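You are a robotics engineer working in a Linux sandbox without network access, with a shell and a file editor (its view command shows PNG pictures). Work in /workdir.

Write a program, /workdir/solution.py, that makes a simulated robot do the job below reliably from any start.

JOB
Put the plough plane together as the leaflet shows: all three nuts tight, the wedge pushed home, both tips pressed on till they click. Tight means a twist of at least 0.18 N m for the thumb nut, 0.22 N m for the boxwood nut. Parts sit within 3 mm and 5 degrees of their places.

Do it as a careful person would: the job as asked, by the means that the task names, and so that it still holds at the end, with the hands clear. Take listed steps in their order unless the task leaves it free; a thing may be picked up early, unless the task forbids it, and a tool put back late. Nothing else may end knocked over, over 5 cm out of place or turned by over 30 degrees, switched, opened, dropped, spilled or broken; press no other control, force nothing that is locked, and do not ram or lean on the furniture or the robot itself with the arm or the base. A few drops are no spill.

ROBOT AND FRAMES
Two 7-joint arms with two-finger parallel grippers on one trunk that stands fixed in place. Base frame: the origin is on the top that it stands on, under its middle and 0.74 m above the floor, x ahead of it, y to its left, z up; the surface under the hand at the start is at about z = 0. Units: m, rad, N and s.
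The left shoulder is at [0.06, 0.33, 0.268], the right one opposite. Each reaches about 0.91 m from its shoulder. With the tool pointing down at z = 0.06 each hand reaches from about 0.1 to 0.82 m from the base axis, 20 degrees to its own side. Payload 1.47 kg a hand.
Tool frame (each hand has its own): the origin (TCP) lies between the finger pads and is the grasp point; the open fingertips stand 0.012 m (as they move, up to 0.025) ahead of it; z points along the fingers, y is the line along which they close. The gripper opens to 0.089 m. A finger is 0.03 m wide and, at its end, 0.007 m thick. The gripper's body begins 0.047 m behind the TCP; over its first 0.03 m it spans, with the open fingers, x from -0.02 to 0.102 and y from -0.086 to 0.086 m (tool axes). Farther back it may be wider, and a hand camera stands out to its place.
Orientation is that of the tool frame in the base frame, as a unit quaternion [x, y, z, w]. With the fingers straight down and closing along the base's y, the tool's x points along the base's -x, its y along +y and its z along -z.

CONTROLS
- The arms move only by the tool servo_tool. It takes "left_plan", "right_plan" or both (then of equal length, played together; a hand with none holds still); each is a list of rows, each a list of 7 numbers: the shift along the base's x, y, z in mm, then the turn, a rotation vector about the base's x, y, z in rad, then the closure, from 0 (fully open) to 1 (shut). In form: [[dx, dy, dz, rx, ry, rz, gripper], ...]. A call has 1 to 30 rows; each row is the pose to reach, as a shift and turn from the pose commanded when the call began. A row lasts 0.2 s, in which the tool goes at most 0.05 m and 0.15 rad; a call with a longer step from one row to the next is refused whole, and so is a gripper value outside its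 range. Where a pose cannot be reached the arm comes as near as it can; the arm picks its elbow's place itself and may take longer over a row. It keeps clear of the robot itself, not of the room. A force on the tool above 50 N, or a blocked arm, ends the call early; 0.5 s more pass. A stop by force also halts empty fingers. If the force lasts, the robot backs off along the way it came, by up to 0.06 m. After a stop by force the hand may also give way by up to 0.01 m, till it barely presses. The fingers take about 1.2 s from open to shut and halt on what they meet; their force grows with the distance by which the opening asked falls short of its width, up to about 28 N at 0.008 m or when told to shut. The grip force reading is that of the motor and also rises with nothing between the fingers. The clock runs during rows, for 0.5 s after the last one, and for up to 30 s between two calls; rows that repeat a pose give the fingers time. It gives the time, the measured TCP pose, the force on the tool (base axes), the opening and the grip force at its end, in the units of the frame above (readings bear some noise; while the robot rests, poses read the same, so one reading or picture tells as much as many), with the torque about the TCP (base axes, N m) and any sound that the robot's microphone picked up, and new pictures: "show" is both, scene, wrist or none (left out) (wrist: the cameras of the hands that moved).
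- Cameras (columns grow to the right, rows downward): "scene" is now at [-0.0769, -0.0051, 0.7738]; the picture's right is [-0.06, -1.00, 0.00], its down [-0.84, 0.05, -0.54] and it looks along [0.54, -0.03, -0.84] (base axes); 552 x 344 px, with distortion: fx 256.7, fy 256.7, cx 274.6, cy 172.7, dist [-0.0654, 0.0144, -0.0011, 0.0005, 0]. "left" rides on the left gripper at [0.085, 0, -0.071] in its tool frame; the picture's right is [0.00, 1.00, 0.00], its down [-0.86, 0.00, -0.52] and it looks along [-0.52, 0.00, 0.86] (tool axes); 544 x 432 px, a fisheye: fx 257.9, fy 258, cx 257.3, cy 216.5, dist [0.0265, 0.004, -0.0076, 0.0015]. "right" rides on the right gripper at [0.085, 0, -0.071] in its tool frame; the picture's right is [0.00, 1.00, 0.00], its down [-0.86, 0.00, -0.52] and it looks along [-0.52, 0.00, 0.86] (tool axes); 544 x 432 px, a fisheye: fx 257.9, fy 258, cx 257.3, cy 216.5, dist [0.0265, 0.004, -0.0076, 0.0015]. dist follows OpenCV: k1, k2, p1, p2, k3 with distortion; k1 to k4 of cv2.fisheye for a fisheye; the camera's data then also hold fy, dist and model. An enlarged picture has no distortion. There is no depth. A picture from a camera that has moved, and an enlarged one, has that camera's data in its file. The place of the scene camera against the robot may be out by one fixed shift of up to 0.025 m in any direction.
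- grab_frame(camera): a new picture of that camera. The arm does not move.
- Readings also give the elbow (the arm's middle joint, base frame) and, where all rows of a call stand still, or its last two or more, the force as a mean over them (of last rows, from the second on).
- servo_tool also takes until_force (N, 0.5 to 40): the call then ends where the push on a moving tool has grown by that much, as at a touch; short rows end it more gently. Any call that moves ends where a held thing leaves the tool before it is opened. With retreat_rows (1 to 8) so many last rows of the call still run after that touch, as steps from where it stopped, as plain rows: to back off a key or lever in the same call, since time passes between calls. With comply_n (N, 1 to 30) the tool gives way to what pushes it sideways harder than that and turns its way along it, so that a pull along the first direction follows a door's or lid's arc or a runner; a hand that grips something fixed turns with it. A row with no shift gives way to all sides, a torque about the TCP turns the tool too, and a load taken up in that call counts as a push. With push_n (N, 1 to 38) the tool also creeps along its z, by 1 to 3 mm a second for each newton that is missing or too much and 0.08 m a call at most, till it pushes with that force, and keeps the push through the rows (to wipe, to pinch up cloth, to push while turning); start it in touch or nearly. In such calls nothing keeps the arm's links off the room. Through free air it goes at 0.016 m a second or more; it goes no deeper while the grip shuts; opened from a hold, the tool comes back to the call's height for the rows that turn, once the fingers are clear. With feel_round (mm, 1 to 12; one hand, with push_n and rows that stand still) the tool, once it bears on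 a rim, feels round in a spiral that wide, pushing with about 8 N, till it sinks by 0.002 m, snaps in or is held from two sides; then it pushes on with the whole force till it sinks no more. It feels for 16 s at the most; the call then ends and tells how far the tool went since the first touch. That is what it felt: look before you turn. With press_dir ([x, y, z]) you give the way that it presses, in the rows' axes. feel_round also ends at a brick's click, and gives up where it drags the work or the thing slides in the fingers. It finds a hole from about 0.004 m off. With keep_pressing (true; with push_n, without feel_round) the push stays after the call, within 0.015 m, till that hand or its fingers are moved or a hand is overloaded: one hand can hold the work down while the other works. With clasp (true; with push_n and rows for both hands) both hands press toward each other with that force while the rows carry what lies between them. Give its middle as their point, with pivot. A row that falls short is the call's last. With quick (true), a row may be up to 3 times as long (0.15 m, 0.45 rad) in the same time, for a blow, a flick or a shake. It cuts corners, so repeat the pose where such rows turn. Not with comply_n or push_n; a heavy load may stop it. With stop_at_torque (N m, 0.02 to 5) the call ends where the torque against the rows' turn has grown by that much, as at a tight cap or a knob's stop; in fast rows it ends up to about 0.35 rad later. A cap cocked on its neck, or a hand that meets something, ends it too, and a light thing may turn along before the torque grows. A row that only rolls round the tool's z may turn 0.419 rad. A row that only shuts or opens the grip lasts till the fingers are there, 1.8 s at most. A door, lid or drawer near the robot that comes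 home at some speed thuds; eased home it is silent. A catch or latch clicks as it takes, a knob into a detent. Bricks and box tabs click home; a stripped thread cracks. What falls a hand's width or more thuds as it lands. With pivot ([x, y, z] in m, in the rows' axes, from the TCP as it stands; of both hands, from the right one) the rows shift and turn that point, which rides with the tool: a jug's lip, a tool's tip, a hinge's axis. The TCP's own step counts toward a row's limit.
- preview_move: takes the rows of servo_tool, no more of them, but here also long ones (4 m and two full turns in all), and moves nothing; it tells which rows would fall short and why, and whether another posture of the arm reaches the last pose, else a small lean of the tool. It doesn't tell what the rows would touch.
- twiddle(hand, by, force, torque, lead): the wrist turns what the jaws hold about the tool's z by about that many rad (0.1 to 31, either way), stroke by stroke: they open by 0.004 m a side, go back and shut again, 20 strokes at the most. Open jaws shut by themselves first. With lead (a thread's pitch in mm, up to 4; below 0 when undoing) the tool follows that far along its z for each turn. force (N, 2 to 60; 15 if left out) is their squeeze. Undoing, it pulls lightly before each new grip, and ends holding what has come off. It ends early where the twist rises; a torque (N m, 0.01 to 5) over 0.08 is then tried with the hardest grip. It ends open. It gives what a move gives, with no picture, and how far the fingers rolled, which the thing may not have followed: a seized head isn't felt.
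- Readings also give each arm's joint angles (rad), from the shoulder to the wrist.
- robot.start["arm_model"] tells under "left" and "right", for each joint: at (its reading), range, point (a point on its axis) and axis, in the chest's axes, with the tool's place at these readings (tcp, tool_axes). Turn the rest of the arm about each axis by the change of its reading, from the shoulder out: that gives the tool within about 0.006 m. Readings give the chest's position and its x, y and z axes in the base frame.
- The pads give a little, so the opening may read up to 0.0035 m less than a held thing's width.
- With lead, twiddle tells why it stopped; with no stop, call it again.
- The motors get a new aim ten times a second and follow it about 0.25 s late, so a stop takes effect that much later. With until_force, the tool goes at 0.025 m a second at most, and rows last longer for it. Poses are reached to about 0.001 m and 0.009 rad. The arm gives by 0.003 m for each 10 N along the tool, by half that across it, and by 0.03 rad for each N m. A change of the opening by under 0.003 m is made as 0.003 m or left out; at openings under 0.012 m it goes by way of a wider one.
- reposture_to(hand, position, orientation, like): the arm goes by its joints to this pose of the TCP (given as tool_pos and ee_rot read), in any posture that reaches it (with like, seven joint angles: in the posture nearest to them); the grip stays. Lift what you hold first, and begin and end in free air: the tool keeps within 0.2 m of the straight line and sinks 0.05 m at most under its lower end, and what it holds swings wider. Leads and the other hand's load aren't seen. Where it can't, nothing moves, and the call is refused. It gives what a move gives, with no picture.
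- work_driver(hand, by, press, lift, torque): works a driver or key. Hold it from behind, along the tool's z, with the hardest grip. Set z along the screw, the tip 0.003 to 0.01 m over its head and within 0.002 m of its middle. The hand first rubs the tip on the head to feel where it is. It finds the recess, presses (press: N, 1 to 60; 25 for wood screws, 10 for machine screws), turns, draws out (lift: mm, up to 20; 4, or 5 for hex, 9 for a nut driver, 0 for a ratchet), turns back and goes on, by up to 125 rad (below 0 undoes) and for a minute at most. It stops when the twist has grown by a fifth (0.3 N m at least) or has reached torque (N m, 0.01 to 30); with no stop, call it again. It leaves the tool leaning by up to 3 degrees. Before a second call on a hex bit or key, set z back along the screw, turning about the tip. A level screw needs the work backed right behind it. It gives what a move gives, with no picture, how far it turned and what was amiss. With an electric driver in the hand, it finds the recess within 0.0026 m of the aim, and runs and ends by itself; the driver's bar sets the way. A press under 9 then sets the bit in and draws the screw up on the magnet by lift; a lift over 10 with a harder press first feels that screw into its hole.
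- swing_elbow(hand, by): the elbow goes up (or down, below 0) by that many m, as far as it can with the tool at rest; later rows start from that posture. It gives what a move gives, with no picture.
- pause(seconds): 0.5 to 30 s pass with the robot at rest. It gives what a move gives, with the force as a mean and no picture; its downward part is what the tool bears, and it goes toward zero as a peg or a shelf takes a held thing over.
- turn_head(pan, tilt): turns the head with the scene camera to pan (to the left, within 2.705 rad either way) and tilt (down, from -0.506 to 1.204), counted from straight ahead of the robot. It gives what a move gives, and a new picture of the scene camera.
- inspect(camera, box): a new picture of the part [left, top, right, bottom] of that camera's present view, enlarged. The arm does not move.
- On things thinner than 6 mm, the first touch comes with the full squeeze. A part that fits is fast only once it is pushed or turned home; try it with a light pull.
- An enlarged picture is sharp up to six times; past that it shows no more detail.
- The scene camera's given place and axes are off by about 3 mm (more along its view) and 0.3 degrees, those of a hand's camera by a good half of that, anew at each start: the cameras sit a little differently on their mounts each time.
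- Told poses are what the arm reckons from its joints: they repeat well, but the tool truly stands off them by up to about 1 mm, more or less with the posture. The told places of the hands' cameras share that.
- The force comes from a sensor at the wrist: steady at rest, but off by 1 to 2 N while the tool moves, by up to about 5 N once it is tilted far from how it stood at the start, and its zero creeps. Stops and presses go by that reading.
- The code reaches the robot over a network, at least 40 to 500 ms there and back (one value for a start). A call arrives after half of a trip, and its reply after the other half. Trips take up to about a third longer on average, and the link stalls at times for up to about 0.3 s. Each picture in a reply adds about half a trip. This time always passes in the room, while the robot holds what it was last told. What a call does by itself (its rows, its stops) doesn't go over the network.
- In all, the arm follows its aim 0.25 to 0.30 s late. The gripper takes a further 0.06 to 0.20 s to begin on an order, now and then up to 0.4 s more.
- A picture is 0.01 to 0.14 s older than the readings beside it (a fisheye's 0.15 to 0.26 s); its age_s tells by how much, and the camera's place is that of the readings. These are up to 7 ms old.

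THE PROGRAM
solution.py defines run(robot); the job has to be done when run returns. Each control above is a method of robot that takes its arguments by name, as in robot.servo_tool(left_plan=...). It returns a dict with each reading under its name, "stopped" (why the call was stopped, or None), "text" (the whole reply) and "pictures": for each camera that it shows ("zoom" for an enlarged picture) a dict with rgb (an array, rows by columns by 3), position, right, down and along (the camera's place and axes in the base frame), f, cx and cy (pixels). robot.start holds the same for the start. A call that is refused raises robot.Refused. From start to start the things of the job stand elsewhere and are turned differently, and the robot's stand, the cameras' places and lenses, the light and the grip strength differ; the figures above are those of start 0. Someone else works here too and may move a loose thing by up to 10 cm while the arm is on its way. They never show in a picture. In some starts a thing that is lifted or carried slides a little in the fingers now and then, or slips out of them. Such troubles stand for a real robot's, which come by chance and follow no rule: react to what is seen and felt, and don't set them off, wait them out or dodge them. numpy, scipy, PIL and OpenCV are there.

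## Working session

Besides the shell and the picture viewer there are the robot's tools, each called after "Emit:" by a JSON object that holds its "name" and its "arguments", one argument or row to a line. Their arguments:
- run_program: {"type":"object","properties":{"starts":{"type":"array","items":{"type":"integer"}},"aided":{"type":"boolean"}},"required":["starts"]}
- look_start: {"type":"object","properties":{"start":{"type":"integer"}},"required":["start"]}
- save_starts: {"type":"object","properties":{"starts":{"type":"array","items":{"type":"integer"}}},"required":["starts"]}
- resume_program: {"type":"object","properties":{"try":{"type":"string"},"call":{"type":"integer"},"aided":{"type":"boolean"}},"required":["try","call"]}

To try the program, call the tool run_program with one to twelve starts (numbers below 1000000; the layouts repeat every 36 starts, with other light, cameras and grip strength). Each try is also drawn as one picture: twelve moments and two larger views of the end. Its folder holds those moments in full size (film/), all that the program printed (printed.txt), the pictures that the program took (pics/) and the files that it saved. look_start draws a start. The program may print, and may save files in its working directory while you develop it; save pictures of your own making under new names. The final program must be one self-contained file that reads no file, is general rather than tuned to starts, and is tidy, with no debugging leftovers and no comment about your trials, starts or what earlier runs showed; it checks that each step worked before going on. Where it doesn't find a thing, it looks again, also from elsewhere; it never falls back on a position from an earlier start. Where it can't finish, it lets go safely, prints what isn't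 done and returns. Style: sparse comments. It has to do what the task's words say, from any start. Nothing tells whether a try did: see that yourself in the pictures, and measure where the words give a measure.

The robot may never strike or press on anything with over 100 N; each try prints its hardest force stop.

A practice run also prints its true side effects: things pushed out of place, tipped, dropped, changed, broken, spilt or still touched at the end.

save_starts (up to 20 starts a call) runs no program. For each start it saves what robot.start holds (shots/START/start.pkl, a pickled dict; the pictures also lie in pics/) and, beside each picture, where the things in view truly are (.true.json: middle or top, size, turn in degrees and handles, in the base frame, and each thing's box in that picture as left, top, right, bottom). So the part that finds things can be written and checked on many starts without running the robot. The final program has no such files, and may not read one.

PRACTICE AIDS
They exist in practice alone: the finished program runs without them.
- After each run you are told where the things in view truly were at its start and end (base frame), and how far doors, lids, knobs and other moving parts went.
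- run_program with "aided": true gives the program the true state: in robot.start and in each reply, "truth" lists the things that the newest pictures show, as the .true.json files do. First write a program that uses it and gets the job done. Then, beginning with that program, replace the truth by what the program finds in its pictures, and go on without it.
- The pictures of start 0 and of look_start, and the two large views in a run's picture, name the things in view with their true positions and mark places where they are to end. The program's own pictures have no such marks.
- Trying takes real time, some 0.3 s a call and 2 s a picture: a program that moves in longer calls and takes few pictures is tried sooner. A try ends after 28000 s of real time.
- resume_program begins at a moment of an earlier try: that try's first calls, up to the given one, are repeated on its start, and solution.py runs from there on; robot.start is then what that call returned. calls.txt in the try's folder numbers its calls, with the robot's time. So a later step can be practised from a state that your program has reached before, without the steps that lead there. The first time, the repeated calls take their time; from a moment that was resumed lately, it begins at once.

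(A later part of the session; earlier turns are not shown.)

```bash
            rig.move(h, backed(rig.pose(h)))
        if lost:
            self.search(lost.middle * [1, 1, 0], lost.kind)

    def fill(self, seat):
        trouble = None
        for attempt in range(14):
            try:
                if trouble:
                    self.recover(seat, trouble)
                trouble = None
                if seat.part is None and not self.carried:
                    self.pick(seat)
                if self.carried and self.carried.kind is not seat.kind:
                    self.shelve(self.carried.kind)
                if self.carried:
                    seat.begin(seat)
                if seat.part:
                    return seat.finish(seat)
            except Hopeless:
                raise
            except Failed as failure:
                print(f"With the {seat.kind.name}: {failure}.")
                log('FAILED', failure, where())  #DBG
                trouble, seat.tries = failure, seat.tries + (not isinstance(failure, Missing))
        raise Hopeless(f"the {seat.kind.name} could not be fitted")

    def withdraw(self):
        """Let go of everything and move both hands clear."""
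        for step in (lambda: self.carried and self.shelve(self.carried.kind), *(lambda h=h: self.park(h) for h in HANDS)):
            try:
                step()
            except Failed as trouble:
                print(f"While moving clear: {trouble}.")

    def run(self):
        done = 0
        try:
            if not RESUME:  #DBG
                self.find_fence(), self.search()  #DBG
            if False:  #DBG
                pass  #DBG
            for seat in self.seats:
                if checkpoint(self, self.seats.index(seat)):  #DBG
                    continue  #DBG
                self.fill(seat)
                done += 1
        except Failed as trouble:
            print(f"Stopped: {trouble}. Not done: {', '.join(seat.kind.name for seat in self.seats[done:])}.")
        if self.room.fence is not None:
            self.withdraw()
        if done == len(self.seats):
            print("The plough plane is assembled.")


def run(robot):
    Job(robot).run()
E
python3 - <<'E'
p='/workdir/dev/h_job.py'; s=open(p).read()
s=s.replace('''            if not RESUME:  #DBG
                self.find_fence(), self.search()  #DBG
            if False:  #DBG
                pass  #DBG
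''','''            self.find_fence()
            self.search()
''')
open(p,'w').write(s)
p='/workdir/dev/a_geom.py'; s=open(p).read()
s=s.replace('''    """A step did not work."""
''','''    """A step did not work."""


class Missing(Failed):
    """A part is not where it was thought to be."""

    def __init__(self, part, what):
        super().__init__(f"the {part.kind.name} {what}")
        self.part = part


class Hopeless(Failed):
    """There is no point in trying again."""
''')
open(p,'w').write(s)
p='/workdir/dev/dbg.py'; s=open(p).read()
s=s.replace("    _N[0]+=1\n","    _N[0]+=1; rig.truth=reply.get('truth') or getattr(rig,'truth',[])\n")
a=s.index('_RES=[None]'); b=s.index('def dump')
s=s[:a]+'''def note(*a): pass
def where():
    import traceback,sys
    return [f'{f.name}:{f.lineno}' for f in traceback.extract_tb(sys.exc_info()[2])][1:]
def truth_note(rig,kind,pose):
    T=[t for t in getattr(rig,'truth',[]) if kind.name in t['name']]
    if not T: return ''
    t=min(T,key=lambda t:norm(vec(*t['centre'])-pose(kind.middle)))
    return f"[{kind.name[:5]} truth-seen {pose.m.T@(vec(*t['centre'])-pose(kind.middle))/MM if not kind.round else (vec(*t['centre'])-pose(kind.middle))/MM} tilt {t['tilt']}]"
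_K={k.name:k for k in (COLLAR,STOCK,STOP,THUMB,WASHER,NUT,WEDGE,TIP)}
_RES=[None]
if RESUME: Job.find_fence=lambda s:None; _search=Job.search; Job.search=lambda s,*a,**k:_search(s,*a,**k) if a or k else None
def checkpoint(job,i):
    rig,room=job.rig,job.room; P=lambda x:None if x is None else (x.p,x.m); Q=lambda x:None if x is None else Pose(*x)
    if RESUME and _RES[0] is None:
        d=_pk.load(open(RESUME,'rb')); _RES[0]=d['i']; _N[0]=d['n']
        room.parts=[]
        for n,p,m,f in d['parts']: room.parts.append(Part(_K[n],Pose(p,m))); room.parts[-1].fitted=f
        room.fence,room.rack,room.leaflet=[Q(x) for x in d['room']]
        for s,(k,pl) in zip(job.seats,d['seats']): s.part=None if k is None else room.parts[k]; s.place=Q(pl)
        job.parked,job.calibrated,rig.lens_error,rig.closure,job.hand,rig.resting=d['misc']
        rig.lens={}
        for n,(shape,p,m,f,c,model,dist) in d['lens'].items():
            rig.lens[n]=View(dict(rgb=np.zeros(shape,np.uint8),position=p,right=m[:,0],down=m[:,1],along=m[:,2],f=f[0],fy=f[1],cx=c[0],cy=c[1],model=model,dist=dist))
    if _RES[0] is not None and i<_RES[0]: return True
    if STOP_AT is not None and i>STOP_AT: return True
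    keep(f'ck{i}',dict(i=i,n=_N[0],parts=[(p.kind.name,p.pose.p,p.pose.m,p.fitted) for p in room.parts],room=[P(x) for x in (room.fence,room.rack,room.leaflet)],
        seats=[(None if s.part is None else room.parts.index(s.part),P(s.place)) for s in job.seats],lens={n:(v.rgb.shape,v.told.p,v.told.m,v.f,v.centre,v.model,v.dist) for n,v in rig.lens.items()},misc=(job.parked,job.calibrated,rig.lens_error,rig.closure,job.hand,rig.resting)))
    log('checkpoint',i,'after call',_N[0])
    if STOP_AT is not None and i>=STOP_AT: return True
    return False
'''+s[b:]
open(p,'w').write(s)
E
cat > dev/mock.py <<'E'
"""Kinematic dry run of the planner on saved layouts: python3 dev/mock.py [-v] [-jN] starts...   (-jN: jitter seed N)"""
PIECES=('a_geom','b_arm','d_shape','e_parts','c_rig','f_find','g_plan','h_job')
exec(open('/workdir/dev/lib.py').read())
exec(open('/workdir/dev/data.py').read())
from tab import things
import traceback
VERB='-v' in sys.argv
JIT=[int(x[2:]) for x in sys.argv if x.startswith('-j')]
class Mock:
    class Refused(Exception): pass
    def __init__(s,n):
        s.start=start(n); s.st={k:v for k,v in s.start.items() if k!='pictures'}; s.t=0; s.n=0; s.worst=(1,None); s.notes=[]
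    def set(s,h,q):
        p,m=s.job.rig.arms[h].forward(q); s.st[h+'_joint angles']=np.array(q).ravel(); s.st[h+'_tool_pos']=p[0]; s.st[h+'_ee_rot']=Rotation.from_matrix(m[0]).as_quat()
    def reply(s,**k): s.n+=1; return {**s.st,'stopped':None,'text':'heard',**k}
    def servo_tool(s,left_plan=None,right_plan=None,**o):
        stopped=None; fr=[f.name for f in traceback.extract_stack()]
        for h,plan in(('left',left_plan),('right',right_plan)):
            if plan is None: continue
            assert 1<=len(plan)<=30
            T=s.job.rig.pose(h); q=np.array(s.st[h+'_joint angles']); last=np.zeros(7); Q=[]
            if 'until_force' in o and fr[-5] in('press','drive_wedge','set_tip','start_nut'): plan=plan[:max(1,len(plan)//3)]; stopped='force'
            for r in plan:
                r=np.array(r); assert norm(r[:3]-last[:3])<=50.01 and norm(rotvec(rot(r[3:6])@rot(last[3:6]).T))<=(0.42 if norm(r[:3]-last[:3])<.5 else 0.1501),(r,last,fr)
                s.t+=max(.2,norm(r[:3]-last[:3])/25 if 'until_force' in o else 0); last=r
                q,miss=s.job.rig.arms[h].solve(q,T.p+r[:3]*MM,(rot(r[3:6])@T.m)[None]); Q.append(q[0])
                if miss[0]>.002 or not ((q>s.job.rig.arms[h].low)&(q<s.job.rig.arms[h].high)).all(): s.notes.append(f'SHORT({fr[-5]})')
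            c=s.job.rig.clearance(h,np.array(Q)).min()
            if c<s.worst[0] and s.n>3: s.worst=(round(c,3),s.step,h,fr[-5])
            s.set(h,q); w=OPEN*(1-r[6])
            f=sys._getframe()
            while f and not isinstance(f.f_locals.get('grasp'),Grasp): f=f.f_back
            if s.job.carried: w=max(w,s.job.grasp.width)
            elif r[6]>.99 and 'take' in fr and fr[-4]=='grip': w=f.f_locals['grasp'].width
            s.st[h+'_force']=[0,0,-5 if 'start_nut' in fr and len(plan)==4 and not o else 0]
            s.t+=.9+abs(w-s.st[h+'_grip_width'])*13; s.st[h+'_grip_width']=w
            if VERB: print('   servo',fr[-6:-3],h,len(plan),s.st[h+'_tool_pos'],q[0],round(c,3))
        return s.reply(stopped=stopped)
    def reposture_to(s,hand,position,orientation,like):
        s.t+=4; s.set(hand,np.array(like)); s.jumps=getattr(s,'jumps',0)+1
        if VERB: print('   reposture',hand,np.array(like))
        return s.reply()
    def twiddle(s,**k): s.t+=12; return s.reply(stopped='rose to the torque')
class V: blockers=[]; pose=Pose([0,0,1])
def zoom(rig,*a): rig.robot.t+=.7; return V()
Rig.zoom=zoom
def fit(views,shape,pose,*a,**k): return pose,1.0
Job.lie_of=lambda s,part,view,pose:(pose,1.0)
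def _gap(s,seat): seat.part.pose=seat.place; return -0.002
Job.gap=_gap
def why(rig,h,goal,then):
    arm,here,q0=rig.arms[h],rig.pose(h),rig.joints(h)
    print('  here',here.p,q0,'goal',goal.p,'yaw',round(heading(goal.m[:,0]),2),'tilt',round(goal.tilt,2),'now',rig.clearance(h,q0))
    sequel=[x for a,b in zip([goal,*then],then) for x in steps(a,b,0.03)]
    c=lambda q: None if q is None else round(float(rig.clearance(h,q).min()),3)
    for hs in(.05,.14,.22):
        start,end=rig.raised(h,here,hs),rig.raised(h,goal,hs); r=rig.climb(h,here,start); f=rig.climb(h,goal,end); first=r and rig.trace(h,q0,r); print('  ',hs,start.p,end.p,'rise',r and c(first),'fall',bool(f))
        if first is None or not f: continue
        for sw in(0,.45,-.45,.9):
            q1,ok=arm.postures([end],sw)
            if ok[0]:
                sweep=np.linspace(first[-1],q1[0],60); print('     sw',sw,q1[0],'way',round(rig.way_clearance(h,*arm.forward(sweep)),3),'sweep',c(sweep),'fall',c(rig.trace(h,q1,f[::-1]+[goal]+sequel)))
_go=Job.go
def go(self,h,options):
    if '-w' in sys.argv and options and not any(self.rig.plan(h,*o) for o in options[:8]): why(self.rig,h,*options[0])
    return _go(self,h,options)
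Job.go=go
_print=print
for n in [int(x) for x in sys.argv[1:] if x[0]!='-']:
    m=Mock(n); job=m.job=Job(m); T=things(n if n%36 else 36) ; T=things(n)+([{'name':'arm tip','centre':[.63,.105,.009],'yaw':0}] if n==0 else []); from_truth(job.room,T); t=time.time(); notes=m.notes
    if JIT:
        rng=np.random.default_rng(JIT[0]*100+n)
        for p in job.room.parts:
            if p.kind is WASHER or p.pose.p[2]>0: continue
            for k in range(20):
                x=flat(p.pose.p+level(rng.uniform(0,7))*rng.uniform(.03,.1),p.pose.yaw+rng.uniform(-.7,.7)); c=x(p.kind.corners)
                if job.room.near_things(c,p,False).min()>.008 and job.room.far_things(c).min()>.015 and min(norm(x.p-job.rig.arms[h].shoulder*[1,1,0]) for h in HANDS)>.17 and norm(x.p)<.88: p.pose=x; break
    for h in HANDS: m.set(h,m.st[h+'_joint angles']); job.rig.aim[h]=job.rig.reading(h)
    f0=job.fetch
    job.fetch=lambda part,seat:(notes.append('F'),f0(part,seat))
    def print(*a,**k):
        if str(a[0]).startswith('With'): notes.append(f'<{a[0]} {[f.name for f in traceback.extract_tb(sys.exc_info()[2])][1:]}>')
        else: _print(*a,**k)
    try:
        m.step='park'; job.park(opposite(job.free_hand)); job.park(job.free_hand)
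        for seat in job.seats:
            m.step=seat.kind.name
            if VERB: print(seat.kind.name)
            job.fill(seat); notes.append(job.grasp.hand[0]+(f'{job.grasp.lean}' if job.grasp.lean else '')+(f'/{seat.sweep:.1f}' if seat.sweep else '')+' ')
        m.step='end'; job.withdraw()
    except Failed as e: notes.append(f'FAIL {m.step}: {e}')
    _print(n,f't{m.t:.0f} n{m.n} j{getattr(m,"jumps",0)} cpu{time.time()-t:.0f}',m.worst,''.join(dict.fromkeys(notes) if 'FAIL' in notes[-1] else notes)[:700].replace('np.float64',''),flush=True)
E
(python3 dev/mock.py 19 0 2 7 > /tmp/a.txt 2>&1 &) ; python3 dev/mock.py 9 10 13 17; cat /tmp/a.txt
```

```text
9 t724 n248 j0 cpu31 (np.float64(0.016), 'thumb nut', 'left', 'travel') l l l l Fl/4.2 l l l/5.2 l/5.2 Fl l l 
10 t745 n258 j1 cpu27 (np.float64(0.015), 'arm tip', 'left', 'travel') l Fl l l l/4.2 l l l/5.2 Fl/5.2 Fl l l0.15 
13 t717 n242 j0 cpu24 (np.float64(0.016), 'wedge', 'right', 'travel') l r l l l/4.2 l l l/5.2 l/5.2 Fl l l0.15 
17 t715 n245 j1 cpu23 (np.float64(0.018), 'stock', 'right', 'travel') r Fr0.15 r Fr l/4.2 r r0.3 r/5.2 r/5.2 r r r0.15 
19 t681 n231 j2 cpu20 (np.float64(0.03), 'boxwood nut', 'left', 'travel') l l0.15 l0.15 l l/4.2 l l l/5.2 l/5.2 r l l 
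0 t714 n242 j0 cpu22 (np.float64(0.01), 'boxwood nut', 'left', 'move') r r r l Fr/4.2 r r0.3 l/5.2 r/5.2 r l l 
2 t761 n268 j1 cpu31 (np.float64(0.017), 'depth stop', 'left', 'travel') l l Fl Fl Fl/3.7 l l l/5.2 Fl/5.2 r r l 
7 t683 n237 j0 cpu19 (np.float64(0.019), 'thumb nut', 'left', 'take') l l l0.15 l Fl/4.2 l l l/5.2 l/5.2 l l l 
```

```bash
cd /workdir && ls -la . dev && wc -l dev/*.py
```

```text
.:
total 116
drwxr-xr-x  8 agent agent  4096 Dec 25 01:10 .
drwxr-xr-x 22 root  root   4096 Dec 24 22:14 ..
-rw-r--r--  1 agent agent   813 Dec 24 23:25 build.py
drwxr-xr-x  2 agent agent  4096 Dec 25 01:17 dev
drwxr-xr-x  2 agent agent  4096 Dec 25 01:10 dev_bak1
-rwxr-xr-x  1 agent agent   344 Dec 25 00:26 lg.sh
-rw-r--r--  1 agent agent   578 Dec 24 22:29 mont.py
drwxr-xr-x  2 agent agent  4096 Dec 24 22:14 pics
drwxr-xr-x 37 agent agent  4096 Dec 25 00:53 runs
drwxr-xr-x 42 agent agent  4096 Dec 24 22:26 shots
-rw-r--r--  1 agent agent 61673 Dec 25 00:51 solution.py
drwxr-xr-x  3 agent agent  4096 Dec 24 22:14 start0
-rw-r--r--  1 agent agent   617 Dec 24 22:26 tab.py

dev:
total 192
drwxr-xr-x 2 agent agent  4096 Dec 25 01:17 .
drwxr-xr-x 8 agent agent  4096 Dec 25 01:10 ..
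-rw-r--r-- 1 agent agent  2567 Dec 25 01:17 a_geom.py
-rw-r--r-- 1 agent agent  6263 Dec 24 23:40 b_arm.py
-rw-r--r-- 1 agent agent  2082 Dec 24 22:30 base0.py
-rw-r--r-- 1 agent agent 15460 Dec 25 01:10 c_rig.py
-rw-r--r-- 1 agent agent 12052 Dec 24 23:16 d_shape.py
-rw-r--r-- 1 agent agent   558 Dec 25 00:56 data.py
-rw-r--r-- 1 agent agent  4765 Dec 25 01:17 dbg.py
-rw-r--r-- 1 agent agent  7229 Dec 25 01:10 e_parts.py
-rw-r--r-- 1 agent agent 10573 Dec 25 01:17 f_find.py
-rw-r--r-- 1 agent agent  2551 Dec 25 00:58 g_plan.py
-rw-r--r-- 1 agent agent  8345 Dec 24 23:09 geo_fit.py
-rw-r--r-- 1 agent agent  1611 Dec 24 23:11 geo_fit3.py
-rw-r--r-- 1 agent agent  8992 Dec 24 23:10 geo_lib.py
-rw-r--r-- 1 agent agent 37865 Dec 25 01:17 h_job.py
-rw-r--r-- 1 agent agent  2525 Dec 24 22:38 kin0.py
-rw-r--r-- 1 agent agent  1510 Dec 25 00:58 lib.py
-rw-r--r-- 1 agent agent  6128 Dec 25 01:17 mock.py
-rw-r--r-- 1 agent agent  1391 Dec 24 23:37 mock_patch.py
-rw-r--r-- 1 agent agent   301 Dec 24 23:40 mock_patch_clean.py
-rw-r--r-- 1 agent agent   167 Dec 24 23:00 old_consts.py
-rw-r--r-- 1 agent agent  1643 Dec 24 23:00 old_photo_run.py
-rw-r--r-- 1 agent agent   697 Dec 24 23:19 truth.py
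   109 dev/a_geom.py
   127 dev/b_arm.py
    38 dev/base0.py
   314 dev/c_rig.py
   238 dev/d_shape.py
    11 dev/data.py
    73 dev/dbg.py
   149 dev/e_parts.py
   183 dev/f_find.py
    53 dev/g_plan.py
   111 dev/geo_fit.py
    17 dev/geo_fit3.py
   120 dev/geo_lib.py
   707 dev/h_job.py
    49 dev/kin0.py
    22 dev/lib.py
    92 dev/mock.py
    25 dev/mock_patch.py
     5 dev/mock_patch_clean.py
     3 dev/old_consts.py
    25 dev/old_photo_run.py
    11 dev/truth.py
  2482 total
```

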